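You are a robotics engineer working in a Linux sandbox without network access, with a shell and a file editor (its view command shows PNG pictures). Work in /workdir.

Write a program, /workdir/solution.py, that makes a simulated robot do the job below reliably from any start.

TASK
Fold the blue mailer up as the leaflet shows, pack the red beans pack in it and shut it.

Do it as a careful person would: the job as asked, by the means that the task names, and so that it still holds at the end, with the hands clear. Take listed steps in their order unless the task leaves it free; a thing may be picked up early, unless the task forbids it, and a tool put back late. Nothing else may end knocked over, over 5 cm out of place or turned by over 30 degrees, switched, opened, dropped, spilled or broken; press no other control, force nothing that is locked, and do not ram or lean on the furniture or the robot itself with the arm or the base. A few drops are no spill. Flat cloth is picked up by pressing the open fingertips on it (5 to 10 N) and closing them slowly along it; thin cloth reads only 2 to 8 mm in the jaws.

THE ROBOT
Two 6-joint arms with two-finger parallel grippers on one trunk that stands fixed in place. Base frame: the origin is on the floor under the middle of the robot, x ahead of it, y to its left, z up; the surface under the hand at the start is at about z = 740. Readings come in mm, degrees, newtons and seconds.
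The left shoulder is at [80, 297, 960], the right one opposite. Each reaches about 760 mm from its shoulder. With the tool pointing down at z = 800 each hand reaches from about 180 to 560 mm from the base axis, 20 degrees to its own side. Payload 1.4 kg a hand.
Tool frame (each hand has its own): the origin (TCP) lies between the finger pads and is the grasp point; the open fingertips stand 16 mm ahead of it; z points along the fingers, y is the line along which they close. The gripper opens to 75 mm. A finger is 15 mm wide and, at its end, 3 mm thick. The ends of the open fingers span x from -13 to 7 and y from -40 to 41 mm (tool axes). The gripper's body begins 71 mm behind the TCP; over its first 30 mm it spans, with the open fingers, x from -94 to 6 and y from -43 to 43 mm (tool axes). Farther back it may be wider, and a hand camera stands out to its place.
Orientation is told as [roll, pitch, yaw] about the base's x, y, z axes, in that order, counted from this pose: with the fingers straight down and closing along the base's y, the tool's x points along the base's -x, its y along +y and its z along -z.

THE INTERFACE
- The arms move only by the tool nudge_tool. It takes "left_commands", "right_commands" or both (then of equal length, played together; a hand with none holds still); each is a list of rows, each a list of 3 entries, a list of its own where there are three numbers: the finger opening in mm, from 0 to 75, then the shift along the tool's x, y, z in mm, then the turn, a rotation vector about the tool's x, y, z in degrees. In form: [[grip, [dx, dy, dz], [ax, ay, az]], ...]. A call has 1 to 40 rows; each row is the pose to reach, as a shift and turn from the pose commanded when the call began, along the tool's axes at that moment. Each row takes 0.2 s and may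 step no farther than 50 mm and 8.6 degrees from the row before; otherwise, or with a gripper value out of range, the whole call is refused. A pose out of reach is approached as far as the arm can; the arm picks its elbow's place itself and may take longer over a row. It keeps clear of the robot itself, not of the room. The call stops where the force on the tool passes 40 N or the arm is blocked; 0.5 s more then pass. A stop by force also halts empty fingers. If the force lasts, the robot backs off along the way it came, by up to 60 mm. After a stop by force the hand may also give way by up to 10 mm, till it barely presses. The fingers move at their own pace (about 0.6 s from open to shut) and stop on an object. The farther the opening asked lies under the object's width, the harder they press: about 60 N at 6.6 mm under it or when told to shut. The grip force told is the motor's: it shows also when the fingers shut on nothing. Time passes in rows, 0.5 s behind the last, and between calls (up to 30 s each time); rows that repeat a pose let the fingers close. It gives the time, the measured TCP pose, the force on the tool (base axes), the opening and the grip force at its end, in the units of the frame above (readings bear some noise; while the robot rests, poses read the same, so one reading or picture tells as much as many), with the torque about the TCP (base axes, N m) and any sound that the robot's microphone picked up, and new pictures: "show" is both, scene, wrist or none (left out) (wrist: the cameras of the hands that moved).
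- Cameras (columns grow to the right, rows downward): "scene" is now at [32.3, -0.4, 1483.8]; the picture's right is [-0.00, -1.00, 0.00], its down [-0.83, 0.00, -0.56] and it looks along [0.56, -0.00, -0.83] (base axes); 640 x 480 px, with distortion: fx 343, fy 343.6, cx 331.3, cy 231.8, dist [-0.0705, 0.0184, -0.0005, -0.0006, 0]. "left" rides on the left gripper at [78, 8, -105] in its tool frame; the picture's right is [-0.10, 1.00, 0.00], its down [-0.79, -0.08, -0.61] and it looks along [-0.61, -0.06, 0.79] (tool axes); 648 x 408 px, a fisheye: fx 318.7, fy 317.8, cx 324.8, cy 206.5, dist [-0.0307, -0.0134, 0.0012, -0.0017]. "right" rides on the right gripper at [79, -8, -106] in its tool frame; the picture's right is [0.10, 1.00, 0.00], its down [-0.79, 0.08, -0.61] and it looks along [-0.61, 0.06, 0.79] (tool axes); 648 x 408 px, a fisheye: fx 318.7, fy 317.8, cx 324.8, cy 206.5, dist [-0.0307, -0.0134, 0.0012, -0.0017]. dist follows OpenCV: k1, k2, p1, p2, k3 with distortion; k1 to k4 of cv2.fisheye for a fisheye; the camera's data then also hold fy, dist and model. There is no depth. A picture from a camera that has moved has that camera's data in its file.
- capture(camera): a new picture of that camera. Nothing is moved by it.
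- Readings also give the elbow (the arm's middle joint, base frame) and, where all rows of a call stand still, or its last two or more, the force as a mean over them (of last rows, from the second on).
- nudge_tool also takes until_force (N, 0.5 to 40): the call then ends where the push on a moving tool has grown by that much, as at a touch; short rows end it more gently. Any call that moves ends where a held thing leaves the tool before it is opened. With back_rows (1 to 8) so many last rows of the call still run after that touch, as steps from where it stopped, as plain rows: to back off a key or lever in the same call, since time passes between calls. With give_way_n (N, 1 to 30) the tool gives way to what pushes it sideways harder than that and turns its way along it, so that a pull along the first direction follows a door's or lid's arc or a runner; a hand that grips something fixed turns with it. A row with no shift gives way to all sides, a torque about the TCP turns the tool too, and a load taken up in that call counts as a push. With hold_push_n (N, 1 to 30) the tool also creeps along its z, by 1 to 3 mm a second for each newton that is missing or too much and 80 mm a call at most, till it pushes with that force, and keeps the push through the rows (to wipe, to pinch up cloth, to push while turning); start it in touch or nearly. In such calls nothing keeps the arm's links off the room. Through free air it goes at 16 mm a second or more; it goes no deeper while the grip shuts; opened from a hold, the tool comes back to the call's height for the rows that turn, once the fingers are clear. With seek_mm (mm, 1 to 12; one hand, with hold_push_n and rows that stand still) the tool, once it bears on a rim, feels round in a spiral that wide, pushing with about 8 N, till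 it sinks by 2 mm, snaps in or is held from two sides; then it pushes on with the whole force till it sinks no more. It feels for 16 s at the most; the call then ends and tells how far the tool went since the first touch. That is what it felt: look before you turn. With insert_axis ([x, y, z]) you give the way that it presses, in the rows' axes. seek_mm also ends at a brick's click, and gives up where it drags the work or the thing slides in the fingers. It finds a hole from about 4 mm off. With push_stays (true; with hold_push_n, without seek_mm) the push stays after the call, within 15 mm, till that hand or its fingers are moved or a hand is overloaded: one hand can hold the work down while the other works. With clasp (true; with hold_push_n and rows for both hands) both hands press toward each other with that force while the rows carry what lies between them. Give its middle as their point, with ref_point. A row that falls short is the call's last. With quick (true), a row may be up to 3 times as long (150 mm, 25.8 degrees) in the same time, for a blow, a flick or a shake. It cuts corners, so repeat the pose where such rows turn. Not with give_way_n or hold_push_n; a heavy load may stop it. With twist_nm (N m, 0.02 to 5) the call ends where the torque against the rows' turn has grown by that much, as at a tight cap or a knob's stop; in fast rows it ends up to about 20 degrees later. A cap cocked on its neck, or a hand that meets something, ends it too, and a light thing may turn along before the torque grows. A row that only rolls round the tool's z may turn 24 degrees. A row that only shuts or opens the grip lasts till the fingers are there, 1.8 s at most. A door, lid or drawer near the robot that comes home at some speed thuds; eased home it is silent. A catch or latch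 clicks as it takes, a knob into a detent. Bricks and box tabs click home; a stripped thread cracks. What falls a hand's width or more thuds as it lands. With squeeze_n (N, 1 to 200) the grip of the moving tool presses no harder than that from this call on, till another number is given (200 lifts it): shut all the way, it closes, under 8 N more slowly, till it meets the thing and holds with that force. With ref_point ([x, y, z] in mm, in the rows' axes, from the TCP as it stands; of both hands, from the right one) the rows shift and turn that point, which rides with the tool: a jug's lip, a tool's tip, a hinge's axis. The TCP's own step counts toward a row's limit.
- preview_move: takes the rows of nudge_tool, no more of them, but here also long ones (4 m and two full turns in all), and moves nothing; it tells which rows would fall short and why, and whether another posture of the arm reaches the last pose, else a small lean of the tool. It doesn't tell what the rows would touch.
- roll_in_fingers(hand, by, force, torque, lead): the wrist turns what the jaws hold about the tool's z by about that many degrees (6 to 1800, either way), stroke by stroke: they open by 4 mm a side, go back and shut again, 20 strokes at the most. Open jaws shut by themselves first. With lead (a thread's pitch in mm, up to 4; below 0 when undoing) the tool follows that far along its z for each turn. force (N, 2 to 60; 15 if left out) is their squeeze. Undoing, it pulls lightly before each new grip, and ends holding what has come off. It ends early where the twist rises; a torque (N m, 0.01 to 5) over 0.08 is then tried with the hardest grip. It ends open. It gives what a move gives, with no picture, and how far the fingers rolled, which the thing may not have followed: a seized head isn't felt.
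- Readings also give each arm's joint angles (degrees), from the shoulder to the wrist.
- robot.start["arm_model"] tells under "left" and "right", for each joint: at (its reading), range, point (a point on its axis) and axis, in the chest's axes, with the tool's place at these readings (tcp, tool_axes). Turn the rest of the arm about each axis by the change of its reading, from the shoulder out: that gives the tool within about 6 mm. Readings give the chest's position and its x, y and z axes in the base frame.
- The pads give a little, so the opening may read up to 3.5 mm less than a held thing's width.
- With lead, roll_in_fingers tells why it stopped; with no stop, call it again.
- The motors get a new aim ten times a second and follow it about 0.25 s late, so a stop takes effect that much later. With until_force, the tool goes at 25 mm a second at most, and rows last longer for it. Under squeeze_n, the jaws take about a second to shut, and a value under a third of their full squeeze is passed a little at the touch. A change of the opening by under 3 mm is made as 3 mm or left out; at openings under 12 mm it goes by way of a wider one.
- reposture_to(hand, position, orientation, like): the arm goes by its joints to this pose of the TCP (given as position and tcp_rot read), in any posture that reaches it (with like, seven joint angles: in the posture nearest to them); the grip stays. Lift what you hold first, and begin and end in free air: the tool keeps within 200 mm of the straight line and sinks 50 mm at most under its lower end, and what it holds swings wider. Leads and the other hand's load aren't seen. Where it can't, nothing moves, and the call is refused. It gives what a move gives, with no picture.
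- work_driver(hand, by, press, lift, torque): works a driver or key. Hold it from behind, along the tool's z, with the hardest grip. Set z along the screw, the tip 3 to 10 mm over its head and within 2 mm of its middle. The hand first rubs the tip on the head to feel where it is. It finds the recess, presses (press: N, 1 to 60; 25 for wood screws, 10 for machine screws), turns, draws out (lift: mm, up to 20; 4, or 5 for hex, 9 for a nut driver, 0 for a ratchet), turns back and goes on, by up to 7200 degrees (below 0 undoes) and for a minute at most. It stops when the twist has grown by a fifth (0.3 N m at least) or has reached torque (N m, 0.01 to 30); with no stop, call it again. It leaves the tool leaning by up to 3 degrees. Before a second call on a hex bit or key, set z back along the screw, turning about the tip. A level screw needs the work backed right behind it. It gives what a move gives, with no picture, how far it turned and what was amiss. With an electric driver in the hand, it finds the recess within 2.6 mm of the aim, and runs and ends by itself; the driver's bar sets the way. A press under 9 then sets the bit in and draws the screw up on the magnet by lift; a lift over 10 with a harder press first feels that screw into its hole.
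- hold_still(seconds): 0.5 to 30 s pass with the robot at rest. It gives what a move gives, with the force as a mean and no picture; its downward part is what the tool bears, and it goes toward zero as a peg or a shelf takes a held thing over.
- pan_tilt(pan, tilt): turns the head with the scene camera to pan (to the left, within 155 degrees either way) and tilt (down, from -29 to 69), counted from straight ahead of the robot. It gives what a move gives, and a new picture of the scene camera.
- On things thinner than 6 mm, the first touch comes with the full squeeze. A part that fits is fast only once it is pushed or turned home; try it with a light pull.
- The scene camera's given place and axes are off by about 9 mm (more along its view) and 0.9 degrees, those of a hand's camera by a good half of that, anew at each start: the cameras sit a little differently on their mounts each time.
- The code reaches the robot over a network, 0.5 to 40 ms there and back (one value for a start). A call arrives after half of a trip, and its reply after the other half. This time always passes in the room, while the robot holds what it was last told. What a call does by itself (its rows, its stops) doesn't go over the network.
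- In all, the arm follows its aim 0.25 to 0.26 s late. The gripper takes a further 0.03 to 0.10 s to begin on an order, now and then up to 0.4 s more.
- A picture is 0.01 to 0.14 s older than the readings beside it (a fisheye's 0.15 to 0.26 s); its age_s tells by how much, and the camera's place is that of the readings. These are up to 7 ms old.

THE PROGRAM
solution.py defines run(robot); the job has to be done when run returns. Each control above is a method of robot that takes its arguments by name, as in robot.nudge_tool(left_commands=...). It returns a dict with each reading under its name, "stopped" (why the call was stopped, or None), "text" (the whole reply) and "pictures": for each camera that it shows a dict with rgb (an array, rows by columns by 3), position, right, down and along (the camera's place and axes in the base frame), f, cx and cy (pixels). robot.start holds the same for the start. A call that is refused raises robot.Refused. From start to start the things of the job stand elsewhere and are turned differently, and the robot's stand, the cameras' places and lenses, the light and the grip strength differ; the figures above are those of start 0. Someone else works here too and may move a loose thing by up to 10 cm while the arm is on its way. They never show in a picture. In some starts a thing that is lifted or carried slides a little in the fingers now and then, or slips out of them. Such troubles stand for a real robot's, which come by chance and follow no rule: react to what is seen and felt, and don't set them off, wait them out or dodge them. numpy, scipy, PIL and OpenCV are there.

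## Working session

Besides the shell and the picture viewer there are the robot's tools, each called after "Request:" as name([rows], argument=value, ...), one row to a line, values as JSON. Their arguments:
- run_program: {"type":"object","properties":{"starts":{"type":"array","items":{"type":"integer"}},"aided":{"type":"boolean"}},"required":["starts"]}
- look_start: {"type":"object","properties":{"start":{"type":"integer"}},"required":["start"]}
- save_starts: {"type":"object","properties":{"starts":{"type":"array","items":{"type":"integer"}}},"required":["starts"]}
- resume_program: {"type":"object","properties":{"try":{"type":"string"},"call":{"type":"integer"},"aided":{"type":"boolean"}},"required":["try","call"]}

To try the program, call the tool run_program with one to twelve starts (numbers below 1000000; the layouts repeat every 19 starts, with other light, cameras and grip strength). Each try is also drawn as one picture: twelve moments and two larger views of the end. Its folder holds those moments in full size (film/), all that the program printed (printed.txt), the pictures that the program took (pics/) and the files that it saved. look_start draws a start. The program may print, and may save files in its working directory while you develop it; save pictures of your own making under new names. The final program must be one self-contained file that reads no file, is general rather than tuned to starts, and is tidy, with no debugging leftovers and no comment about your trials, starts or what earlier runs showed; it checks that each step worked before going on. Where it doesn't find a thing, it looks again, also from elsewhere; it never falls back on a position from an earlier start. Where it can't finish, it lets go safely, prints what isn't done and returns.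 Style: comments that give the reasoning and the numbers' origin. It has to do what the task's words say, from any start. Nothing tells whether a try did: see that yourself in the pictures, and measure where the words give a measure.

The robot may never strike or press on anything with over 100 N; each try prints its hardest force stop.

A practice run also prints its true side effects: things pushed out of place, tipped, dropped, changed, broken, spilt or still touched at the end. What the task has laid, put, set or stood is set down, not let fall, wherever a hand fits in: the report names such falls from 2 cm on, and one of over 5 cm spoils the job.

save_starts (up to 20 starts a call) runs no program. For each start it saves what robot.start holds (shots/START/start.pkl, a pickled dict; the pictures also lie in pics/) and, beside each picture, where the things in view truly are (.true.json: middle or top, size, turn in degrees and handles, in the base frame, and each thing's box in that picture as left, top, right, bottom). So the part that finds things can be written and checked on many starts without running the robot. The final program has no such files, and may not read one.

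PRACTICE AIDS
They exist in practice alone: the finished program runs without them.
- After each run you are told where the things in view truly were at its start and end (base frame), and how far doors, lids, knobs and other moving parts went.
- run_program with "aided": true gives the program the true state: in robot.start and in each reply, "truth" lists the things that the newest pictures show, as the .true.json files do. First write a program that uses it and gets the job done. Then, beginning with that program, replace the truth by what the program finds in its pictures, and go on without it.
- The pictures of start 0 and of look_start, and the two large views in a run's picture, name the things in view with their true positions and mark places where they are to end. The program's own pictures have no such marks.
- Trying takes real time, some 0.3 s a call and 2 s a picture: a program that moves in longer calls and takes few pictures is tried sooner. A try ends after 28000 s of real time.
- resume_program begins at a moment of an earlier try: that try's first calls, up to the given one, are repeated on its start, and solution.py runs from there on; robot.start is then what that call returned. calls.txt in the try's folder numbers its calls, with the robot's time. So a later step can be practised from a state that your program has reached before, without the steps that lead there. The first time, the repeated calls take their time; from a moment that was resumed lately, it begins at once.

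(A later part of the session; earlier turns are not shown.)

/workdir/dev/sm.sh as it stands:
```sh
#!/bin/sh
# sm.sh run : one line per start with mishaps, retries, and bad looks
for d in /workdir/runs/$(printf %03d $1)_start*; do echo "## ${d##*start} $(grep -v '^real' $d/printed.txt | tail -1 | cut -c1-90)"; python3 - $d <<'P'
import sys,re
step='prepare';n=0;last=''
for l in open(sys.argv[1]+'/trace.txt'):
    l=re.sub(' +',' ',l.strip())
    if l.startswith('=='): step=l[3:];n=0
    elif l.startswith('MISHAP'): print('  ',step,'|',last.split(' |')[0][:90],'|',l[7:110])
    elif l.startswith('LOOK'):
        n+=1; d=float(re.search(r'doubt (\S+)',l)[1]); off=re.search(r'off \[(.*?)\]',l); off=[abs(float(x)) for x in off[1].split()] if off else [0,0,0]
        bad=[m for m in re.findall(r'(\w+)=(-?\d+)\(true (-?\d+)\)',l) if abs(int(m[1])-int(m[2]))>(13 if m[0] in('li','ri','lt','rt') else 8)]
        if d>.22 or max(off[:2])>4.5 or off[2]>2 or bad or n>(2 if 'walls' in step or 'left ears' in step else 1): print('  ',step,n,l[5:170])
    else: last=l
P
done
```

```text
truly, parts that move: blue mailer left outer wall turns from 90 (shut) to 0 (open) degrees: -0 at the start, -0 to -0 on the way, 0 at the end; blue mailer left back ear turns from 90 (shut) to 0 (open) degrees: 0 at the start, 0 to 0.1 on the way, 0.1 at the end; blue mailer left wall top turns from 90 (shut) to 0 (open) degrees: 0 at the start, 0 to 0.2 on the way, 0.1 at the end; blue mailer back wall turns from 90 (shut) to 0 (open) degrees: -0 at the start, -0 to -0 on the way, 0 at the end; blue mailer left front ear turns from 90 (shut) to 0 (open) degrees: -0 at the start, -0 to -0 on the way, 0 at the end; blue mailer left inner wall turns from 90 (shut) to 0 (open) degrees: 0 at the start,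 0 to 0 on the way, 0 at the end; blue mailer front wall turns from 90 (shut) to 0 (open) degrees: 0 at the start, 0 to 0 on the way, 0 at the end; blue mailer left lid wing turns from 90 (shut) to 0 (open) degrees: 0 at the start, 0 to 0 on the way, 0 at the end

start 23: the program ran to its end; ended at 756 s after 277 calls; force stops 0; side effects: none; picture: runs/081_start23/film.png
truly, at the start (base frame, mm): blue mailer middle [366.0, 226.0, 741.0], turned -106.0 degrees; red beans pack middle [355.0, -133.0, 758.0], turned 52.0 degrees; blue mailer inside top [370.0, 225.0, 743.0], turned -106.0 degrees; blue mailer right inner wall middle [312.0, 35.0, 741.0], turned to 0.0 degrees (shut 90.0, open 0.0); blue mailer right wall top middle [321.0, 68.0, 741.0], turned to 0.0 degrees (shut 90.0, open 0.0); blue mailer right outer wall middle [330.0, 101.0, 741.0], turned to -0.0 degrees (shut 90.0, open 0.0); blue mailer right front ear middle [253.0, 135.0, 741.0], turned to -0.0 degrees (shut 90.0, open 0.0); blue mailer front wall middle [284.0, 249.0, 741.0], turned to 0.0 degrees (shut 90.0, open 0.0); blue mailer right back ear middle [414.0, 89.0, 741.0], turned to 0.0 degrees (shut 90.0, open 0.0); blue mailer left front ear middle [317.0, 363.0, 741.0], turned to -0.0 degrees (shut 90.0, open 0.0); blue mailer left outer wall middle [401.0, 351.0, 741.0], turned to -0.0 degrees (shut 90.0, open 0.0); blue mailer back wall middle [448.0, 203.0, 741.0], turned to -0.0 degrees (shut 90.0, open 0.0); blue mailer left wall top middle [411.0, 385.0, 741.0], turned to 0.0 degrees (shut 90.0, open 0.0); blue mailer left back ear middle [479.0, 318.0, 741.0], turned to 0.0 degrees (shut 90.0, open 0.0); blue mailer left inner wall middle [420.0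, 418.0, 741.0], turned to 0.0 degrees (shut 90.0, open 0.0); blue mailer right lid wing middle [499.0, 74.0, 741.0], turned to 0.0 degrees (shut 90.0, open 0.0)
truly, at the end (base frame, mm): blue mailer right wall top middle [370.0, -41.0, 805.0], turned to 78.8 degrees (shut 90.0, open 0.0); blue mailer left wall top middle [373.0, 149.0, 805.0], turned to 78.5 degrees (shut 90.0, open 0.0); blue mailer right outer wall middle [370.0, -44.0, 773.0], turned to 89.7 degrees (shut 90.0, open 0.0); blue mailer right inner wall middle [370.0, -37.0, 775.0], turned to 100.4 degrees (shut 90.0, open 0.0); blue mailer right lid wing middle [372.0, -31.0, 779.0], turned to 95.1 degrees (shut 90.0, open 0.0); blue mailer left outer wall middle [373.0, 153.0, 773.0], turned to 89.7 degrees (shut 90.0, open 0.0); blue mailer left inner wall middle [373.0, 146.0, 775.0], turned to 100.7 degrees (shut 90.0, open 0.0); blue mailer lid middle [372.0, 54.0, 802.0], turned to 91.4 degrees (shut 90.0, open 0.0); blue mailer front wall middle [317.0, 55.0, 773.0], turned to 89.2 degrees (shut 90.0, open 0.0); blue mailer tuck flap middle [320.0, 55.0, 772.0], turned to 88.2 degrees (shut 90.0, open 0.0); blue mailer back wall middle [425.0, 54.0, 773.0], turned to 91.2 degrees (shut 90.0, open 0.0); carrying knob middle [332.0, -341.0, 755.0], turned -90.0 degrees; cayenne shaker middle [422.0, -351.0, 774.0], turned -90.0 degrees; toothpick cup middle [352.0, -421.0, 774.0], turned -90.0 degrees; salt shaker middle [482.0, -421.0, 774.0], turned -90.0 degrees; leaflet middle [745.0, 299.0, 873.0], turned -85.0 degrees
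truly, parts that move: blue mailer right inner wall turns from 90 (shut) to 0 (open) degrees: 0 at the start, 0 to 154.2 on the way, 100.4 at the end; blue mailer right wall top turns from 90 (shut) to 0 (open) degrees: 0 at the start, 0 to 80.3 on the way, 78.8 at the end; blue mailer right outer wall turns from 90 (shut) to 0 (open) degrees: -0 at the start, -0 to 90.5 on the way, 89.7 at the end; blue mailer right front ear turns from 90 (shut) to 0 (open) degrees: -0 at the start, -13.6 to 147.9 on the way, 89.5 at the end; blue mailer front wall turns from 90 (shut) to 0 (open) degrees: 0 at the start, 0 to 142.9 on the way, 89.2 at the end; blue mailer right back ear turns from 90 (shut) to 0 (open) degrees: 0 at the start, -22.5 to 158.8 on the way, 89.5 at the end; blue mailer left front ear turns from 90 (shut) to 0 (open) degrees: -0 at the start, -13.6 to 153.3 on the way, 89.5 at the end; blue mailer left outer wall turns from 90 (shut) to 0 (open) degrees: -0 at the start, -0.1 to 90.5 on the way, 89.7 at the end
The mailer is folded, packed and shut.
real 1248

start 24: the program ran to its end; ended at 552 s after 197 calls; force stops 0; side effects: kit box flap is still touched; picture: runs/081_start24/film.png
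truly, at the start (base frame, mm): blue mailer middle [416.0, 208.0, 741.0], turned -59.0 degrees; red beans pack middle [451.0, -107.0, 758.0], turned 145.0 degrees; blue mailer inside top [419.0, 210.0, 743.0], turned -59.0 degrees; toothpick cup middle [402.0, -421.0, 774.0], turned -90.0 degrees; carrying knob middle [382.0, -341.0, 755.0], turned -90.0 degrees; blue mailer left front ear middle [283.0, 267.0, 741.0], turned to -0.0 degrees (shut 90.0, open 0.0); cayenne shaker middle [472.0, -351.0, 774.0], turned -90.0 degrees; blue mailer left outer wall middle [349.0, 320.0, 741.0], turned to -0.0 degrees (shut 90.0, open 0.0); blue mailer left wall top middle [332.0, 350.0, 741.0], turned to 0.0 degrees (shut 90.0, open 0.0); salt shaker middle [532.0, -421.0, 774.0], turned -90.0 degrees; blue mailer front wall middle [343.0, 164.0, 741.0], turned to 0.0 degrees (shut 90.0, open 0.0); blue mailer left inner wall middle [314.0, 379.0, 741.0], turned to 0.0 degrees (shut 90.0, open 0.0); blue mailer left back ear middle [427.0, 353.0, 741.0], turned to 0.0 degrees (shut 90.0, open 0.0); blue mailer back wall middle [489.0, 252.0, 741.0], turned to -0.0 degrees (shut 90.0, open 0.0); blue mailer left lid wing middle [505.0, 389.0, 741.0], turned to 0.0 degrees (shut 90.0, open 0.0); blue mailer right front ear middle [404.0, 63.0, 741.0], turned to -0.0 degrees (shut 90.0, open 0.0)
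truly, at the end (base frame, mm): blue mailer middle [269.0, -119.0, 742.0], turned -55.0 degrees; red beans pack middle [506.0, -221.0, 758.0], turned 180.0 degrees; blue mailer inside top [272.0, -117.0, 743.0], turned -55.0 degrees; blue mailer left lid wing middle [247.0, 0.0, 857.0], turned to 0.6 degrees (shut 90.0, open 0.0); blue mailer left wall top middle [215.0, -41.0, 805.0], turned to 78.7 degrees (shut 90.0, open 0.0); blue mailer lid middle [310.0, -90.0, 857.0], turned to 1.1 degrees (shut 90.0, open 0.0); blue mailer left inner wall middle [217.0, -44.0, 775.0], turned to 100.5 degrees (shut 90.0, open 0.0); blue mailer left outer wall middle [213.0, -38.0, 773.0], turned to 89.7 degrees (shut 90.0, open 0.0); blue mailer right lid wing middle [374.0, -180.0, 857.0], turned to -1.2 degrees (shut 90.0, open 0.0); blue mailer tuck flap middle [308.0, -92.0, 937.0], turned to -0.5 degrees (shut 90.0, open 0.0); blue mailer back wall middle [313.0, -89.0, 773.0], turned to 91.2 degrees (shut 90.0, open 0.0); blue mailer right inner wall middle [331.0, -209.0, 803.0], turned to 86.7 degrees (shut 90.0, open 0.0); blue mailer front wall middle [224.0, -150.0, 773.0], turned to 89.4 degrees (shut 90.0, open 0.0); blue mailer right wall top middle [348.0, -233.0, 794.0], turned to 31.0 degrees (shut 90.0, open 0.0); blue mailer right front ear middle [299.0, -216.0, 772.0], turned to 85.9 degrees (shut 90.0, open 0.0); blue mailer right outer wall middle [337.0, -216.0, 766.0], turned to 50.4 degrees (shut 90.0, open 0.0)
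truly, parts that move: blue mailer left front ear turns from 90 (shut) to 0 (open) degrees: -0 at the start, -11.4 to 148.2 on the way, 89.5 at the end; blue mailer left outer wall turns from 90 (shut) to 0 (open) degrees: -0 at the start, -0.1 to 90.5 on the way, 89.7 at the end; blue mailer left wall top turns from 90 (shut) to 0 (open) degrees: 0 at the start, 0 to 80.4 on the way, 78.7 at the end; blue mailer front wall turns from 90 (shut) to 0 (open) degrees: 0 at the start, 0 to 141.9 on the way, 89.4 at the end; blue mailer left inner wall turns from 90 (shut) to 0 (open) degrees: 0 at the start, 0 to 154.2 on the way, 100.5 at the end; blue mailer left back ear turns from 90 (shut) to 0 (open) degrees: 0 at the start, -27.8 to 161.2 on the way, 89.5 at the end; blue mailer back wall turns from 90 (shut) to 0 (open) degrees: -0 at the start, -0 to 148.2 on the way, 91.2 at the end; blue mailer left lid wing turns from 90 (shut) to 0 (open) degrees: 0 at the start, 0 to 0.6 on the way, 0.6 at the end
Mishap: a row fell short
Stopped because a row fell short. Not done: folding the mailer up, packing the beans, shutting the mailer
real 902

start 25: the program ran to its end; ended at 720 s after 252 calls; force stops 0; side effects: none; picture: runs/081_start25/film.png
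truly, at the start (base frame, mm): blue mailer middle [401.0, 187.0, 741.0], turned -60.0 degrees; red beans pack middle [488.0, -203.0, 758.0], turned -96.0 degrees; blue mailer inside top [404.0, 189.0, 743.0], turned -60.0 degrees; carrying knob middle [382.0, -391.0, 755.0], turned -90.0 degrees; toothpick cup middle [402.0, -471.0, 774.0], turned -90.0 degrees; blue mailer front wall middle [327.0, 144.0, 741.0], turned to 0.0 degrees (shut 90.0, open 0.0); blue mailer left outer wall middle [336.0, 300.0, 741.0], turned to -0.0 degrees (shut 90.0, open 0.0); blue mailer left front ear middle [269.0, 248.0, 741.0], turned to -0.0 degrees (shut 90.0, open 0.0); blue mailer left wall top middle [319.0, 330.0, 741.0], turned to 0.0 degrees (shut 90.0, open 0.0); blue mailer back wall middle [475.0, 229.0, 741.0], turned to -0.0 degrees (shut 90.0, open 0.0); blue mailer left back ear middle [415.0, 332.0, 741.0], turned to 0.0 degrees (shut 90.0, open 0.0); cayenne shaker middle [472.0, -401.0, 774.0], turned -90.0 degrees; blue mailer left inner wall middle [302.0, 360.0, 741.0], turned to 0.0 degrees (shut 90.0, open 0.0); blue mailer right front ear middle [387.0, 42.0, 741.0], turned to -0.0 degrees (shut 90.0, open 0.0); blue mailer right outer wall middle [465.0, 74.0, 741.0], turned to -0.0 degrees (shut 90.0, open 0.0); blue mailer lid middle [548.0, 271.0, 741.0], turned to -0.0 degrees (shut 90.0, open 0.0)
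truly, at the end (base frame, mm): blue mailer left wall top middle [377.0, 148.0, 805.0], turned to 79.1 degrees (shut 90.0, open 0.0); blue mailer right wall top middle [374.0, -42.0, 805.0], turned to 79.0 degrees (shut 90.0, open 0.0); blue mailer left outer wall middle [377.0, 152.0, 773.0], turned to 89.7 degrees (shut 90.0, open 0.0); blue mailer right outer wall middle [374.0, -45.0, 773.0], turned to 89.7 degrees (shut 90.0, open 0.0); blue mailer left inner wall middle [377.0, 145.0, 775.0], turned to 100.1 degrees (shut 90.0, open 0.0); blue mailer right inner wall middle [374.0, -38.0, 775.0], turned to 100.2 degrees (shut 90.0, open 0.0); blue mailer lid middle [376.0, 53.0, 802.0], turned to 91.4 degrees (shut 90.0, open 0.0); blue mailer front wall middle [321.0, 54.0, 773.0], turned to 89.3 degrees (shut 90.0, open 0.0); blue mailer tuck flap middle [324.0, 54.0, 772.0], turned to 88.1 degrees (shut 90.0, open 0.0); blue mailer back wall middle [429.0, 53.0, 773.0], turned to 91.1 degrees (shut 90.0, open 0.0); carrying knob middle [382.0, -391.0, 755.0], turned -90.0 degrees; cayenne shaker middle [472.0, -401.0, 774.0], turned -90.0 degrees; toothpick cup middle [402.0, -471.0, 774.0], turned -90.0 degrees
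truly, parts that move: blue mailer front wall turns from 90 (shut) to 0 (open) degrees: 0 at the start, 0 to 143.3 on the way, 89.3 at the end; blue mailer left outer wall turns from 90 (shut) to 0 (open) degrees: -0 at the start, -0.1 to 90.5 on the way, 89.7 at the end; blue mailer left front ear turns from 90 (shut) to 0 (open) degrees: -0 at the start, -14.3 to 150 on the way, 89.5 at the end; blue mailer left wall top turns from 90 (shut) to 0 (open) degrees: 0 at the start, 0 to 80.7 on the way, 79.1 at the end; blue mailer back wall turns from 90 (shut) to 0 (open) degrees: -0 at the start, -0 to 146.7 on the way, 91.1 at the end; blue mailer left back ear turns from 90 (shut) to 0 (open) degrees: 0 at the start, -24.5 to 160.9 on the way, 89.5 at the end; blue mailer left inner wall turns from 90 (shut) to 0 (open) degrees: 0 at the start, 0 to 154.2 on the way, 100.1 at the end; blue mailer right front ear turns from 90 (shut) to 0 (open) degrees: -0 at the start, -14.7 to 149.5 on the way, 89.5 at the end
The mailer is folded, packed and shut.
real 1133

start 27: the program ran to its end; ended at 784 s after 279 calls; force stops 0; side effects: none; picture: runs/081_start27/film.png
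truly, at the start (base frame, mm): blue mailer middle [355.0, 300.0, 741.0], turned -72.0 degrees; red beans pack middle [558.0, -67.0, 758.0], turned -8.0 degrees; blue mailer inside top [358.0, 302.0, 743.0], turned -72.0 degrees; toothpick cup middle [352.0, -371.0, 774.0], turned -90.0 degrees; carrying knob middle [332.0, -291.0, 755.0], turned -90.0 degrees; cayenne shaker middle [422.0, -301.0, 774.0], turned -90.0 degrees; blue mailer front wall middle [273.0, 274.0, 741.0], turned to 0.0 degrees (shut 90.0, open 0.0); salt shaker middle [482.0, -371.0, 774.0], turned -90.0 degrees; blue mailer left front ear middle [238.0, 388.0, 741.0], turned to -0.0 degrees (shut 90.0, open 0.0); blue mailer right front ear middle [311.0, 162.0, 741.0], turned to -0.0 degrees (shut 90.0, open 0.0); blue mailer left outer wall middle [315.0, 424.0, 741.0], turned to -0.0 degrees (shut 90.0, open 0.0); blue mailer left wall top middle [304.0, 457.0, 741.0], turned to 0.0 degrees (shut 90.0, open 0.0); blue mailer right outer wall middle [394.0, 177.0, 741.0], turned to -0.0 degrees (shut 90.0, open 0.0); blue mailer back wall middle [436.0, 327.0, 741.0], turned to -0.0 degrees (shut 90.0, open 0.0); blue mailer left back ear middle [398.0, 439.0, 741.0], turned to 0.0 degrees (shut 90.0, open 0.0); blue mailer left inner wall middle [294.0, 490.0, 741.0], turned to 0.0 degrees (shut 90.0, open 0.0)
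truly, at the end (base frame, mm): blue mailer right wall top middle [368.0, -44.0, 805.0], turned to 79.2 degrees (shut 90.0, open 0.0); blue mailer left wall top middle [368.0, 146.0, 805.0], turned to 78.4 degrees (shut 90.0, open 0.0); blue mailer right outer wall middle [368.0, -47.0, 773.0], turned to 89.7 degrees (shut 90.0, open 0.0); blue mailer left outer wall middle [368.0, 150.0, 773.0], turned to 89.7 degrees (shut 90.0, open 0.0); blue mailer right inner wall middle [368.0, -40.0, 775.0], turned to 100.0 degrees (shut 90.0, open 0.0); blue mailer left inner wall middle [368.0, 143.0, 775.0], turned to 100.8 degrees (shut 90.0, open 0.0); blue mailer left lid wing middle [370.0, 137.0, 779.0], turned to 92.6 degrees (shut 90.0, open 0.0); carrying knob middle [332.0, -291.0, 755.0], turned -90.0 degrees; blue mailer lid middle [369.0, 51.0, 802.0], turned to 91.4 degrees (shut 90.0, open 0.0); cayenne shaker middle [422.0, -301.0, 774.0], turned -90.0 degrees; blue mailer front wall middle [314.0, 51.0, 773.0], turned to 89.3 degrees (shut 90.0, open 0.0); blue mailer tuck flap middle [317.0, 51.0, 772.0], turned to 88.1 degrees (shut 90.0, open 0.0); blue mailer back wall middle [422.0, 51.0, 773.0], turned to 91.1 degrees (shut 90.0, open 0.0); toothpick cup middle [352.0, -371.0, 774.0], turned -90.0 degrees; salt shaker middle [482.0, -371.0, 774.0], turned -90.0 degrees; leaflet middle [754.0, 158.0, 873.0], turned -88.0 degrees
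truly, parts that move: blue mailer front wall turns from 90 (shut) to 0 (open) degrees: 0 at the start, 0 to 143.9 on the way, 89.3 at the end; blue mailer left front ear turns from 90 (shut) to 0 (open) degrees: -0 at the start, -16.5 to 150.5 on the way, 90 at the end; blue mailer right front ear turns from 90 (shut) to 0 (open) degrees: -0 at the start, -16.6 to 145.4 on the way, 89.5 at the end; blue mailer left outer wall turns from 90 (shut) to 0 (open) degrees: -0 at the start, -0.1 to 90.4 on the way, 89.7 at the end; blue mailer left wall top turns from 90 (shut) to 0 (open) degrees: 0 at the start, 0 to 80.2 on the way, 78.4 at the end; blue mailer right outer wall turns from 90 (shut) to 0 (open) degrees: -0 at the start, -0 to 90.5 on the way, 89.7 at the end; blue mailer back wall turns from 90 (shut) to 0 (open) degrees: -0 at the start, -0 to 148.2 on the way, 91.1 at the end; blue mailer left back ear turns from 90 (shut) to 0 (open) degrees: 0 at the start, -27.8 to 158.4 on the way, 89.5 at the end
The mailer is folded, packed and shut.
real 1241

start 29: the program ran to its end; ended at 718 s after 253 calls; force stops 0; side effects: none; picture: runs/081_start29/film.png
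truly, at the start (base frame, mm): blue mailer middle [285.0, 150.0, 741.0], turned -83.0 degrees; red beans pack middle [431.0, -177.0, 758.0], turned 60.0 degrees; blue mailer inside top [289.0, 151.0, 743.0], turned -83.0 degrees; carrying knob middle [282.0, -441.0, 755.0], turned -90.0 degrees; cayenne shaker middle [372.0, -451.0, 774.0], turned -90.0 degrees; toothpick cup middle [302.0, -521.0, 774.0], turned -90.0 degrees; blue mailer left back ear middle [355.0, 278.0, 741.0], turned to 0.0 degrees (shut 90.0, open 0.0); blue mailer back wall middle [371.0, 160.0, 741.0], turned to -0.0 degrees (shut 90.0, open 0.0); blue mailer left outer wall middle [270.0, 279.0, 741.0], turned to -0.0 degrees (shut 90.0, open 0.0); blue mailer left wall top middle [266.0, 314.0, 741.0], turned to 0.0 degrees (shut 90.0, open 0.0); blue mailer left lid wing middle [441.0, 280.0, 741.0], turned to 0.0 degrees (shut 90.0, open 0.0); salt shaker middle [432.0, -521.0, 774.0], turned -90.0 degrees; blue mailer lid middle [454.0, 170.0, 741.0], turned to -0.0 degrees (shut 90.0, open 0.0); blue mailer left inner wall middle [262.0, 348.0, 741.0], turned to 0.0 degrees (shut 90.0, open 0.0); blue mailer left front ear middle [188.0, 258.0, 741.0], turned to -0.0 degrees (shut 90.0, open 0.0); blue mailer front wall middle [201.0, 140.0, 741.0], turned to 0.0 degrees (shut 90.0, open 0.0)
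truly, at the end (base frame, mm): blue mailer right wall top middle [365.0, -42.0, 805.0], turned to 79.4 degrees (shut 90.0, open 0.0); blue mailer left wall top middle [365.0, 148.0, 805.0], turned to 78.7 degrees (shut 90.0, open 0.0); blue mailer right outer wall middle [365.0, -46.0, 773.0], turned to 89.7 degrees (shut 90.0, open 0.0); blue mailer left outer wall middle [365.0, 151.0, 773.0], turned to 89.7 degrees (shut 90.0, open 0.0); blue mailer right inner wall middle [365.0, -39.0, 775.0], turned to 99.8 degrees (shut 90.0, open 0.0); blue mailer left inner wall middle [365.0, 144.0, 775.0], turned to 100.6 degrees (shut 90.0, open 0.0); blue mailer left lid wing middle [366.0, 138.0, 779.0], turned to 95.0 degrees (shut 90.0, open 0.0); blue mailer lid middle [365.0, 53.0, 802.0], turned to 91.4 degrees (shut 90.0, open 0.0); blue mailer front wall middle [310.0, 53.0, 773.0], turned to 89.2 degrees (shut 90.0, open 0.0); blue mailer tuck flap middle [313.0, 53.0, 772.0], turned to 88.2 degrees (shut 90.0, open 0.0); blue mailer back wall middle [418.0, 53.0, 773.0], turned to 91.1 degrees (shut 90.0, open 0.0); cayenne shaker middle [372.0, -451.0, 774.0], turned -90.0 degrees; carrying knob middle [282.0, -441.0, 755.0], turned -90.0 degrees; leaflet middle [701.0, 2.0, 873.0], turned -96.0 degrees; toothpick cup middle [302.0, -521.0, 774.0], turned -90.0 degrees; salt shaker middle [432.0, -521.0, 774.0], turned -90.0 degrees
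truly, parts that move: blue mailer left back ear turns from 90 (shut) to 0 (open) degrees: 0 at the start, -27.8 to 160.9 on the way, 89.5 at the end; blue mailer back wall turns from 90 (shut) to 0 (open) degrees: -0 at the start, -0 to 148.2 on the way, 91.1 at the end; blue mailer left outer wall turns from 90 (shut) to 0 (open) degrees: -0 at the start, -0.1 to 90.4 on the way, 89.7 at the end; blue mailer left wall top turns from 90 (shut) to 0 (open) degrees: 0 at the start, 0 to 80.2 on the way, 78.7 at the end; blue mailer left lid wing turns from 90 (shut) to 0 (open) degrees: 0 at the start, 0 to 162.5 on the way, 95 at the end; blue mailer lid turns from 90 (shut) to 0 (open) degrees: -0 at the start, -28.7 to 91.4 on the way, 91.4 at the end; blue mailer left inner wall turns from 90 (shut) to 0 (open) degrees: 0 at the start, 0 to 154.2 on the way, 100.6 at the end; blue mailer left front ear turns from 90 (shut) to 0 (open) degrees: -0 at the start, -12.5 to 150.4 on the way, 89.5 at the end
The mailer is folded, packed and shut.
real 1183

start 32: the program ran to its end; ended at 715 s after 258 calls; force stops 0; side effects: none; picture: runs/081_start32/film.png
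truly, at the start (base frame, mm): blue mailer middle [281.0, 134.0, 741.0], turned -85.0 degrees; red beans pack middle [412.0, -143.0, 758.0], turned 114.0 degrees; blue mailer inside top [285.0, 135.0, 743.0], turned -85.0 degrees; toothpick cup middle [352.0, -421.0, 774.0], turned -90.0 degrees; carrying knob middle [332.0, -341.0, 755.0], turned -90.0 degrees; cayenne shaker middle [422.0, -351.0, 774.0], turned -90.0 degrees; salt shaker middle [482.0, -421.0, 774.0], turned -90.0 degrees; blue mailer back wall middle [366.0, 142.0, 741.0], turned to -0.0 degrees (shut 90.0, open 0.0); blue mailer left outer wall middle [269.0, 264.0, 741.0], turned to -0.0 degrees (shut 90.0, open 0.0); blue mailer front wall middle [196.0, 127.0, 741.0], turned to -0.0 degrees (shut 90.0, open 0.0); blue mailer left back ear middle [354.0, 260.0, 741.0], turned to 0.0 degrees (shut 90.0, open 0.0); blue mailer left front ear middle [186.0, 245.0, 741.0], turned to -0.0 degrees (shut 90.0, open 0.0); blue mailer left wall top middle [266.0, 298.0, 741.0], turned to 0.0 degrees (shut 90.0, open 0.0); blue mailer left inner wall middle [263.0, 333.0, 741.0], turned to 0.0 degrees (shut 90.0, open 0.0); blue mailer lid middle [450.0, 150.0, 741.0], turned to -0.0 degrees (shut 90.0, open 0.0); blue mailer right outer wall middle [293.0, 5.0, 741.0], turned to -0.0 degrees (shut 90.0, open 0.0)
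truly, at the end (base frame, mm): blue mailer right wall top middle [370.0, -45.0, 805.0], turned to 78.8 degrees (shut 90.0, open 0.0); blue mailer left wall top middle [371.0, 145.0, 805.0], turned to 79.0 degrees (shut 90.0, open 0.0); blue mailer right outer wall middle [370.0, -49.0, 773.0], turned to 89.7 degrees (shut 90.0, open 0.0); blue mailer left outer wall middle [371.0, 148.0, 773.0], turned to 89.7 degrees (shut 90.0, open 0.0); blue mailer right inner wall middle [370.0, -42.0, 775.0], turned to 100.5 degrees (shut 90.0, open 0.0); blue mailer left inner wall middle [371.0, 141.0, 775.0], turned to 100.2 degrees (shut 90.0, open 0.0); blue mailer lid middle [371.0, 50.0, 802.0], turned to 91.5 degrees (shut 90.0, open 0.0); blue mailer front wall middle [316.0, 50.0, 773.0], turned to 89.3 degrees (shut 90.0, open 0.0); blue mailer tuck flap middle [319.0, 50.0, 772.0], turned to 88.1 degrees (shut 90.0, open 0.0); blue mailer back wall middle [424.0, 50.0, 773.0], turned to 91.0 degrees (shut 90.0, open 0.0); carrying knob middle [332.0, -341.0, 755.0], turned -90.0 degrees; cayenne shaker middle [422.0, -351.0, 774.0], turned -90.0 degrees; toothpick cup middle [352.0, -421.0, 774.0], turned -90.0 degrees; salt shaker middle [482.0, -421.0, 774.0], turned -90.0 degrees; leaflet middle [748.0, 193.0, 873.0], turned -90.0 degrees
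truly, parts that move: blue mailer back wall turns from 90 (shut) to 0 (open) degrees: -0 at the start, -0 to 146 on the way, 91 at the end; blue mailer left outer wall turns from 90 (shut) to 0 (open) degrees: -0 at the start, -0.1 to 90.5 on the way, 89.7 at the end; blue mailer front wall turns from 90 (shut) to 0 (open) degrees: -0 at the start, -0 to 143.6 on the way, 89.3 at the end; blue mailer left back ear turns from 90 (shut) to 0 (open) degrees: 0 at the start, -22.7 to 156.4 on the way, 89.5 at the end; blue mailer left front ear turns from 90 (shut) to 0 (open) degrees: -0 at the start, -15.3 to 153.7 on the way, 89.5 at the end; blue mailer left wall top turns from 90 (shut) to 0 (open) degrees: 0 at the start, 0 to 80.5 on the way, 79 at the end; blue mailer left inner wall turns from 90 (shut) to 0 (open) degrees: 0 at the start, 0 to 154.2 on the way, 100.2 at the end; blue mailer lid turns from 90 (shut) to 0 (open) degrees: -0 at the start, -28.7 to 91.5 on the way, 91.5 at the end
The mailer is folded, packed and shut.
real 1169

start 34: the program did not end by itself; ended at 490 s after 170 calls; force stops 0; side effects: none; picture: runs/081_start34/film.png
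truly, at the start (base frame, mm): blue mailer middle [471.0, 140.0, 741.0], turned -74.0 degrees; red beans pack middle [515.0, -162.0, 758.0], turned -169.0 degrees; blue mailer inside top [475.0, 141.0, 743.0], turned -74.0 degrees; blue mailer left front ear middle [357.0, 230.0, 741.0], turned to -0.0 degrees (shut 90.0, open 0.0); toothpick cup middle [452.0, -421.0, 774.0], turned -90.0 degrees; blue mailer left outer wall middle [434.0, 264.0, 741.0], turned to -0.0 degrees (shut 90.0, open 0.0); blue mailer front wall middle [389.0, 115.0, 741.0], turned to 0.0 degrees (shut 90.0, open 0.0); blue mailer left wall top middle [424.0, 298.0, 741.0], turned to 0.0 degrees (shut 90.0, open 0.0); carrying knob middle [432.0, -341.0, 755.0], turned -90.0 degrees; blue mailer left inner wall middle [415.0, 331.0, 741.0], turned to 0.0 degrees (shut 90.0, open 0.0); cayenne shaker middle [522.0, -351.0, 774.0], turned -90.0 degrees; blue mailer left back ear middle [518.0, 277.0, 741.0], turned to 0.0 degrees (shut 90.0, open 0.0); salt shaker middle [582.0, -421.0, 774.0], turned -90.0 degrees; blue mailer back wall middle [553.0, 164.0, 741.0], turned to -0.0 degrees (shut 90.0, open 0.0); blue mailer right front ear middle [424.0, 2.0, 741.0], turned to -0.0 degrees (shut 90.0, open 0.0); blue mailer right outer wall middle [508.0, 15.0, 741.0], turned to -0.0 degrees (shut 90.0, open 0.0)
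truly, at the end (base frame, mm): blue mailer middle [377.0, 55.0, 741.0], turned -90.0 degrees; red beans pack middle [508.0, -221.0, 758.0], turned 180.0 degrees; blue mailer inside top [381.0, 55.0, 743.0], turned -90.0 degrees; blue mailer right lid wing middle [434.0, -55.0, 857.0], turned to 0.3 degrees (shut 90.0, open 0.0); blue mailer left lid wing middle [435.0, 165.0, 857.0], turned to 0.1 degrees (shut 90.0, open 0.0); blue mailer right inner wall middle [376.0, -108.0, 774.0], turned to 87.3 degrees (shut 90.0, open 0.0); blue mailer left wall top middle [378.0, 150.0, 805.0], turned to 78.9 degrees (shut 90.0, open 0.0); blue mailer right front ear middle [345.0, -42.0, 772.0], turned to 84.8 degrees (shut 90.0, open 0.0); blue mailer left outer wall middle [378.0, 154.0, 773.0], turned to 89.6 degrees (shut 90.0, open 0.0); blue mailer left front ear middle [346.0, 150.0, 772.0], turned to 89.5 degrees (shut 90.0, open 0.0); blue mailer left inner wall middle [377.0, 146.0, 775.0], turned to 100.3 degrees (shut 90.0, open 0.0); blue mailer right wall top middle [376.0, -110.0, 742.0], turned to 11.2 degrees (shut 90.0, open 0.0); blue mailer right back ear middle [408.0, -40.0, 772.0], turned to 89.6 degrees (shut 90.0, open 0.0); blue mailer left back ear middle [409.0, 150.0, 772.0], turned to 89.5 degrees (shut 90.0, open 0.0); blue mailer right outer wall middle [376.0, -75.0, 742.0], turned to 0.1 degrees (shut 90.0, open 0.0); blue mailer tuck flap middle [438.0, 55.0, 937.0], turned to -0.7 degrees (shut 90.0, open 0.0)
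truly, parts that move: blue mailer left front ear turns from 90 (shut) to 0 (open) degrees: -0 at the start, -12.5 to 149.9 on the way, 89.5 at the end; blue mailer left outer wall turns from 90 (shut) to 0 (open) degrees: -0 at the start, -0.1 to 90.4 on the way, 89.6 at the end; blue mailer front wall turns from 90 (shut) to 0 (open) degrees: 0 at the start, 0 to 142.4 on the way, 88.4 at the end; blue mailer left wall top turns from 90 (shut) to 0 (open) degrees: 0 at the start, 0 to 80.4 on the way, 78.9 at the end; blue mailer left inner wall turns from 90 (shut) to 0 (open) degrees: 0 at the start, 0 to 154.2 on the way, 100.3 at the end; blue mailer left back ear turns from 90 (shut) to 0 (open) degrees: 0 at the start, -27.8 to 161.1 on the way, 89.5 at the end; blue mailer back wall turns from 90 (shut) to 0 (open) degrees: -0 at the start, -0 to 148.2 on the way, 88.1 at the end; blue mailer right front ear turns from 90 (shut) to 0 (open) degrees: -0 at the start, -13 to 147.3 on the way, 84.8 at the end

start 36: the program ran to its end; ended at 717 s after 258 calls; force stops 0; side effects: none; picture: runs/081_start36/film.png
truly, at the start (base frame, mm): blue mailer middle [364.0, 163.0, 741.0], turned -99.0 degrees; red beans pack middle [421.0, -106.0, 758.0], turned -126.0 degrees; blue mailer inside top [368.0, 162.0, 743.0], turned -99.0 degrees; toothpick cup middle [402.0, -421.0, 774.0], turned -90.0 degrees; blue mailer front wall middle [279.0, 176.0, 741.0], turned to 0.0 degrees (shut 90.0, open 0.0); blue mailer left front ear middle [299.0, 293.0, 741.0], turned to -0.0 degrees (shut 90.0, open 0.0); blue mailer left outer wall middle [384.0, 291.0, 741.0], turned to -0.0 degrees (shut 90.0, open 0.0); carrying knob middle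 [382.0, -341.0, 755.0], turned -90.0 degrees; blue mailer left wall top middle [389.0, 326.0, 741.0], turned to 0.0 degrees (shut 90.0, open 0.0); blue mailer back wall middle [448.0, 149.0, 741.0], turned to -0.0 degrees (shut 90.0, open 0.0); blue mailer left back ear middle [465.0, 267.0, 741.0], turned to 0.0 degrees (shut 90.0, open 0.0); blue mailer left inner wall middle [395.0, 359.0, 741.0], turned to 0.0 degrees (shut 90.0, open 0.0); cayenne shaker middle [472.0, -351.0, 774.0], turned -90.0 degrees; blue mailer right front ear middle [262.0, 59.0, 741.0], turned to -0.0 degrees (shut 90.0, open 0.0); blue mailer right outer wall middle [343.0, 34.0, 741.0], turned to -0.0 degrees (shut 90.0, open 0.0); salt shaker middle [532.0, -421.0, 774.0], turned -90.0 degrees
truly, at the end (base frame, mm): blue mailer right wall top middle [365.0, -39.0, 805.0], turned to 79.3 degrees (shut 90.0, open 0.0); blue mailer left wall top middle [367.0, 151.0, 805.0], turned to 78.9 degrees (shut 90.0, open 0.0); blue mailer right outer wall middle [364.0, -43.0, 773.0], turned to 89.7 degrees (shut 90.0, open 0.0); blue mailer left outer wall middle [367.0, 154.0, 773.0], turned to 89.7 degrees (shut 90.0, open 0.0); blue mailer right inner wall middle [365.0, -36.0, 775.0], turned to 100.0 degrees (shut 90.0, open 0.0); blue mailer left inner wall middle [367.0, 147.0, 775.0], turned to 100.3 degrees (shut 90.0, open 0.0); blue mailer lid middle [366.0, 56.0, 802.0], turned to 91.5 degrees (shut 90.0, open 0.0); blue mailer front wall middle [311.0, 57.0, 773.0], turned to 89.3 degrees (shut 90.0, open 0.0); blue mailer tuck flap middle [315.0, 56.0, 772.0], turned to 88.1 degrees (shut 90.0, open 0.0); blue mailer back wall middle [419.0, 55.0, 773.0], turned to 91.0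 degrees (shut 90.0, open 0.0); carrying knob middle [382.0, -341.0, 755.0], turned -90.0 degrees; cayenne shaker middle [472.0, -351.0, 774.0], turned -90.0 degrees; toothpick cup middle [402.0, -421.0, 774.0], turned -90.0 degrees; salt shaker middle [532.0, -421.0, 774.0], turned -90.0 degrees
truly, parts that move: blue mailer front wall turns from 90 (shut) to 0 (open) degrees: 0 at the start, 0 to 143.2 on the way, 89.3 at the end; blue mailer left front ear turns from 90 (shut) to 0 (open) degrees: -0 at the start, -14.3 to 150.2 on the way, 89.5 at the end; blue mailer left outer wall turns from 90 (shut) to 0 (open) degrees: -0 at the start, -0.1 to 90.4 on the way, 89.7 at the end; blue mailer left wall top turns from 90 (shut) to 0 (open) degrees: 0 at the start, 0 to 80.4 on the way, 78.9 at the end; blue mailer back wall turns from 90 (shut) to 0 (open) degrees: -0 at the start, -0 to 148.4 on the way, 91 at the end; blue mailer left back ear turns from 90 (shut) to 0 (open) degrees: 0 at the start, -28.6 to 161.1 on the way, 89.5 at the end; blue mailer left inner wall turns from 90 (shut) to 0 (open) degrees: 0 at the start, 0 to 154.2 on the way, 100.3 at the end; blue mailer right front ear turns from 90 (shut) to 0 (open) degrees: -0 at the start, -14.3 to 148.5 on the way, 89.5 at the end
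The mailer is folded, packed and shut.
real 1168

start 37: the program ran to its end; ended at 706 s after 248 calls; force stops 0; side effects: none; picture: runs/081_start37/film.png
truly, at the start (base frame, mm): blue mailer middle [321.0, 96.0, 741.0], turned -74.0 degrees; red beans pack middle [412.0, -306.0, 758.0], turned -111.0 degrees; blue mailer inside top [325.0, 97.0, 743.0], turned -74.0 degrees; blue mailer right inner wall middle [375.0, -96.0, 741.0], turned to 0.0 degrees (shut 90.0, open 0.0); blue mailer right wall top middle [366.0, -63.0, 741.0], turned to 0.0 degrees (shut 90.0, open 0.0); blue mailer right front ear middle [272.0, -41.0, 741.0], turned to -0.0 degrees (shut 90.0, open 0.0); blue mailer front wall middle [239.0, 73.0, 741.0], turned to 0.0 degrees (shut 90.0, open 0.0); blue mailer right outer wall middle [356.0, -29.0, 741.0], turned to -0.0 degrees (shut 90.0, open 0.0); blue mailer back wall middle [404.0, 119.0, 741.0], turned to -0.0 degrees (shut 90.0, open 0.0); blue mailer left outer wall middle [287.0, 221.0, 741.0], turned to -0.0 degrees (shut 90.0, open 0.0); blue mailer left front ear middle [209.0, 188.0, 741.0], turned to -0.0 degrees (shut 90.0, open 0.0); blue mailer left back ear middle [371.0, 233.0, 741.0], turned to 0.0 degrees (shut 90.0, open 0.0); blue mailer left wall top middle [277.0, 255.0, 741.0], turned to 0.0 degrees (shut 90.0, open 0.0); blue mailer right back ear middle [434.0, 4.0, 741.0], turned to 0.0 degrees (shut 90.0, open 0.0); blue mailer left inner wall middle [268.0, 288.0, 741.0], turned to 0.0 degrees (shut 90.0, open 0.0); blue mailer lid middle [485.0, 141.0, 741.0], turned to -0.0 degrees (shut 90.0, open 0.0)
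truly, at the end (base frame, mm): blue mailer left wall top middle [377.0, 150.0, 805.0], turned to 78.8 degrees (shut 90.0, open 0.0); blue mailer right wall top middle [373.0, -40.0, 805.0], turned to 78.7 degrees (shut 90.0, open 0.0); blue mailer left outer wall middle [377.0, 154.0, 773.0], turned to 89.7 degrees (shut 90.0, open 0.0); blue mailer right outer wall middle [373.0, -43.0, 773.0], turned to 89.7 degrees (shut 90.0, open 0.0); blue mailer left inner wall middle [377.0, 146.0, 775.0], turned to 100.5 degrees (shut 90.0, open 0.0); blue mailer right inner wall middle [373.0, -36.0, 775.0], turned to 100.5 degrees (shut 90.0, open 0.0); blue mailer right lid wing middle [375.0, -31.0, 779.0], turned to 92.1 degrees (shut 90.0, open 0.0); blue mailer lid middle [376.0, 55.0, 802.0], turned to 91.5 degrees (shut 90.0, open 0.0); blue mailer front wall middle [321.0, 56.0, 773.0], turned to 89.3 degrees (shut 90.0, open 0.0); blue mailer tuck flap middle [324.0, 56.0, 772.0], turned to 88.1 degrees (shut 90.0, open 0.0); blue mailer back wall middle [429.0, 54.0, 773.0], turned to 91.0 degrees (shut 90.0, open 0.0); carrying knob middle [332.0, -491.0, 755.0], turned -90.0 degrees; cayenne shaker middle [422.0, -501.0, 774.0], turned -90.0 degrees; leaflet middle [745.0, -26.0, 873.0], turned -88.0 degrees
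truly, parts that move: blue mailer right inner wall turns from 90 (shut) to 0 (open) degrees: 0 at the start, 0 to 154.2 on the way, 100.5 at the end; blue mailer right wall top turns from 90 (shut) to 0 (open) degrees: 0 at the start, 0 to 80.2 on the way, 78.7 at the end; blue mailer right front ear turns from 90 (shut) to 0 (open) degrees: -0 at the start, -16.7 to 148.7 on the way, 89.5 at the end; blue mailer front wall turns from 90 (shut) to 0 (open) degrees: 0 at the start, 0 to 143.9 on the way, 89.3 at the end; blue mailer right outer wall turns from 90 (shut) to 0 (open) degrees: -0 at the start, -0 to 90.4 on the way, 89.7 at the end; blue mailer back wall turns from 90 (shut) to 0 (open) degrees: -0 at the start, -0 to 146.5 on the way, 91 at the end; blue mailer left outer wall turns from 90 (shut) to 0 (open) degrees: -0 at the start, -0.1 to 90.5 on the way, 89.7 at the end; blue mailer left front ear turns from 90 (shut) to 0 (open) degrees: -0 at the start, -16.6 to 156 on the way, 89.5 at the end
The mailer is folded, packed and shut.
real 1139
```

```bash
cd /workdir/dev; for s in 21 34; do ls /workdir/runs/081_start$s; tail -5 /workdir/runs/081_start$s/printed.txt | cut -c1-300; tail -4 /workdir/runs/081_start$s/trace.txt | cut -c1-200; tail -2 /workdir/runs/081_start$s/calls.txt; done; free -m; ./sm.sh 81 2>&1 | cut -c1-250
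```

```text
calls.txt
film
film.png
pics
printed.txt
solution.py
trace.txt
45 110 curl:1241  r(-4 198 6) e(-1 -3 -1) F(-2 9 3) g56.6 |  
46 113 curl:1243  r(-4 190 22) e(-1 -3 -2) F(-3 8 8) g56.6 | ri=28 rt=10  
47 115 curl:1244  r(-5 209 82) e(-1 0 0) F(-1 -1 -2) g56.0 | ri=11 rt=1  
48 121 withdraw:930<look  l(-22 191 155) e(0 0 0) F(2 1 1) g74.5 r(-27 190 155) e(0 0 0) F(3 -0 2) g75.0 |  
47 115.4 s nudge_tool
48 120.8 s nudge_tool
calls.txt
film
film.png
pics
printed.txt
solution.py
trace.txt
167 476 roll_flap:1462<hook_flap  r(-22 166 42) e(-2 6 -0) F(-3 3 1) g0.0 | ri=86 rt=11  
168 481 roll_flap:1463<hook_flap  r(-23 130 6) e(-3 7 -4) F(-3 4 9) g0.0 | ri=154 rt=26  
169 484 roll_flap:1464<hook_flap  r(-11 210 109) e(-1 0 -1) F(1 -1 -2) g0.0 | ri=87 rt=11  
170 490 withdraw:930<look  l(-28 190 156) e(-0 0 1) F(-2 0 -2) g75.0 r(-24 191 155) e(-1 0 -0) F(3 -1 0) g75.0 |  
169 483.7 s nudge_tool
170 490.3 s nudge_tool
               total        used        free      shared  buff/cache   available
Mem:            3987         353        3585          13         272        3633
Swap:              0           0           0
## 19 The mailer is folded, packed and shut.
   lock the left side 1 [339. 128. -12.4] off [ 1.3 -0.9 -0.4] doubt 0.05 back=82 lo=55 lt=0(true 30) li=116(true 87)
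   lock the left side 2 [338.4 128.9 -12.4] off [ 0.6 -0.1 -0.4] doubt 0.05 lt=0(true 30) li=116(true 87)
   lock the left side 3 [377.4 56.2 -0.5] off [ 2.5 -0.9 0.4] doubt 0.08 back=77 lo=56(true 51) lt=0(true 30) li=114(true 86)
   lock the left side 4 [375.2 58.3 -1.7] off [ 2.3 -0.7 0.2] doubt 0.04 back=88 lo=90 lt=79 li=100
## 20 The mailer is folded, packed and shut.
## 21 
## 23 The mailer is folded, packed and shut.
   shut the lid 1 [372.9 48.5 -0.8] off [ 2.1 -0.9 -0.3] doubt 0.05 lid=84(true 91) tuck=98(true 88) rfe=84(true 90)
## 24 Stopped because a row fell short. Not done: folding the mailer up, packing the beans, shut
   bend the right flap to a hook 2 [380. 56.6 0.1] off [2.3 1.8 0.2] doubt 0.05 lfe=85(true 90) rt=0(true 11) ri=98(true 87)
   lock the right side 1 [297.7 -15.2 36.9] off [ 2.3 -0.6 -0. ] doubt 0.06 lfe=85(true 90) rbe=94(true 88) ro=55 rt=0(true 31) ri=120(true 87)
   lock the right side 2 [298.2 -16.8 36.7] off [ 1.7 -2.1 -0.2] doubt 0.11 lfe=85(true 90) rbe=94(true 88) rt=0(true 31) ri=120(true 87)
   lock the right side | 195 550 shift:1360 l(-51 -13 117) e(3 -33 71) F(0 3 13) g34.0 | a row fell short
   lock the right side | 196 551 jaws:814<let_go l(-57 -9 110) e(-5 4 -7) F(-0 2 7) g54.9 | a row fell short
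## 25 The mailer is folded, packed and shut.
## 27 The mailer is folded, packed and shut.
   shut the lid 1 [370.8 50.7 0.2] off [ 3.4 -1.6 -0.1] doubt 0.06 lid=84(true 91) tuck=99(true 88) rfe=83(true 90)
## 29 The mailer is folded, packed and shut.
## 32 The mailer is folded, packed and shut.
   shut the lid 1 [371.8 51.5 0.1] off [ 1.5 -1.9 -0.4] doubt 0.06 lid=84(true 92) tuck=99(true 88) rfe=84(true 90)
## 34 
## 36 The mailer is folded, packed and shut.
## 37 The mailer is folded, packed and shut.
   shut the lid 1 [376.5 54. -1.1] off [ 2.2 0.5 -0.5] doubt 0.06 lid=84(true 92) tuck=97(true 88)
```

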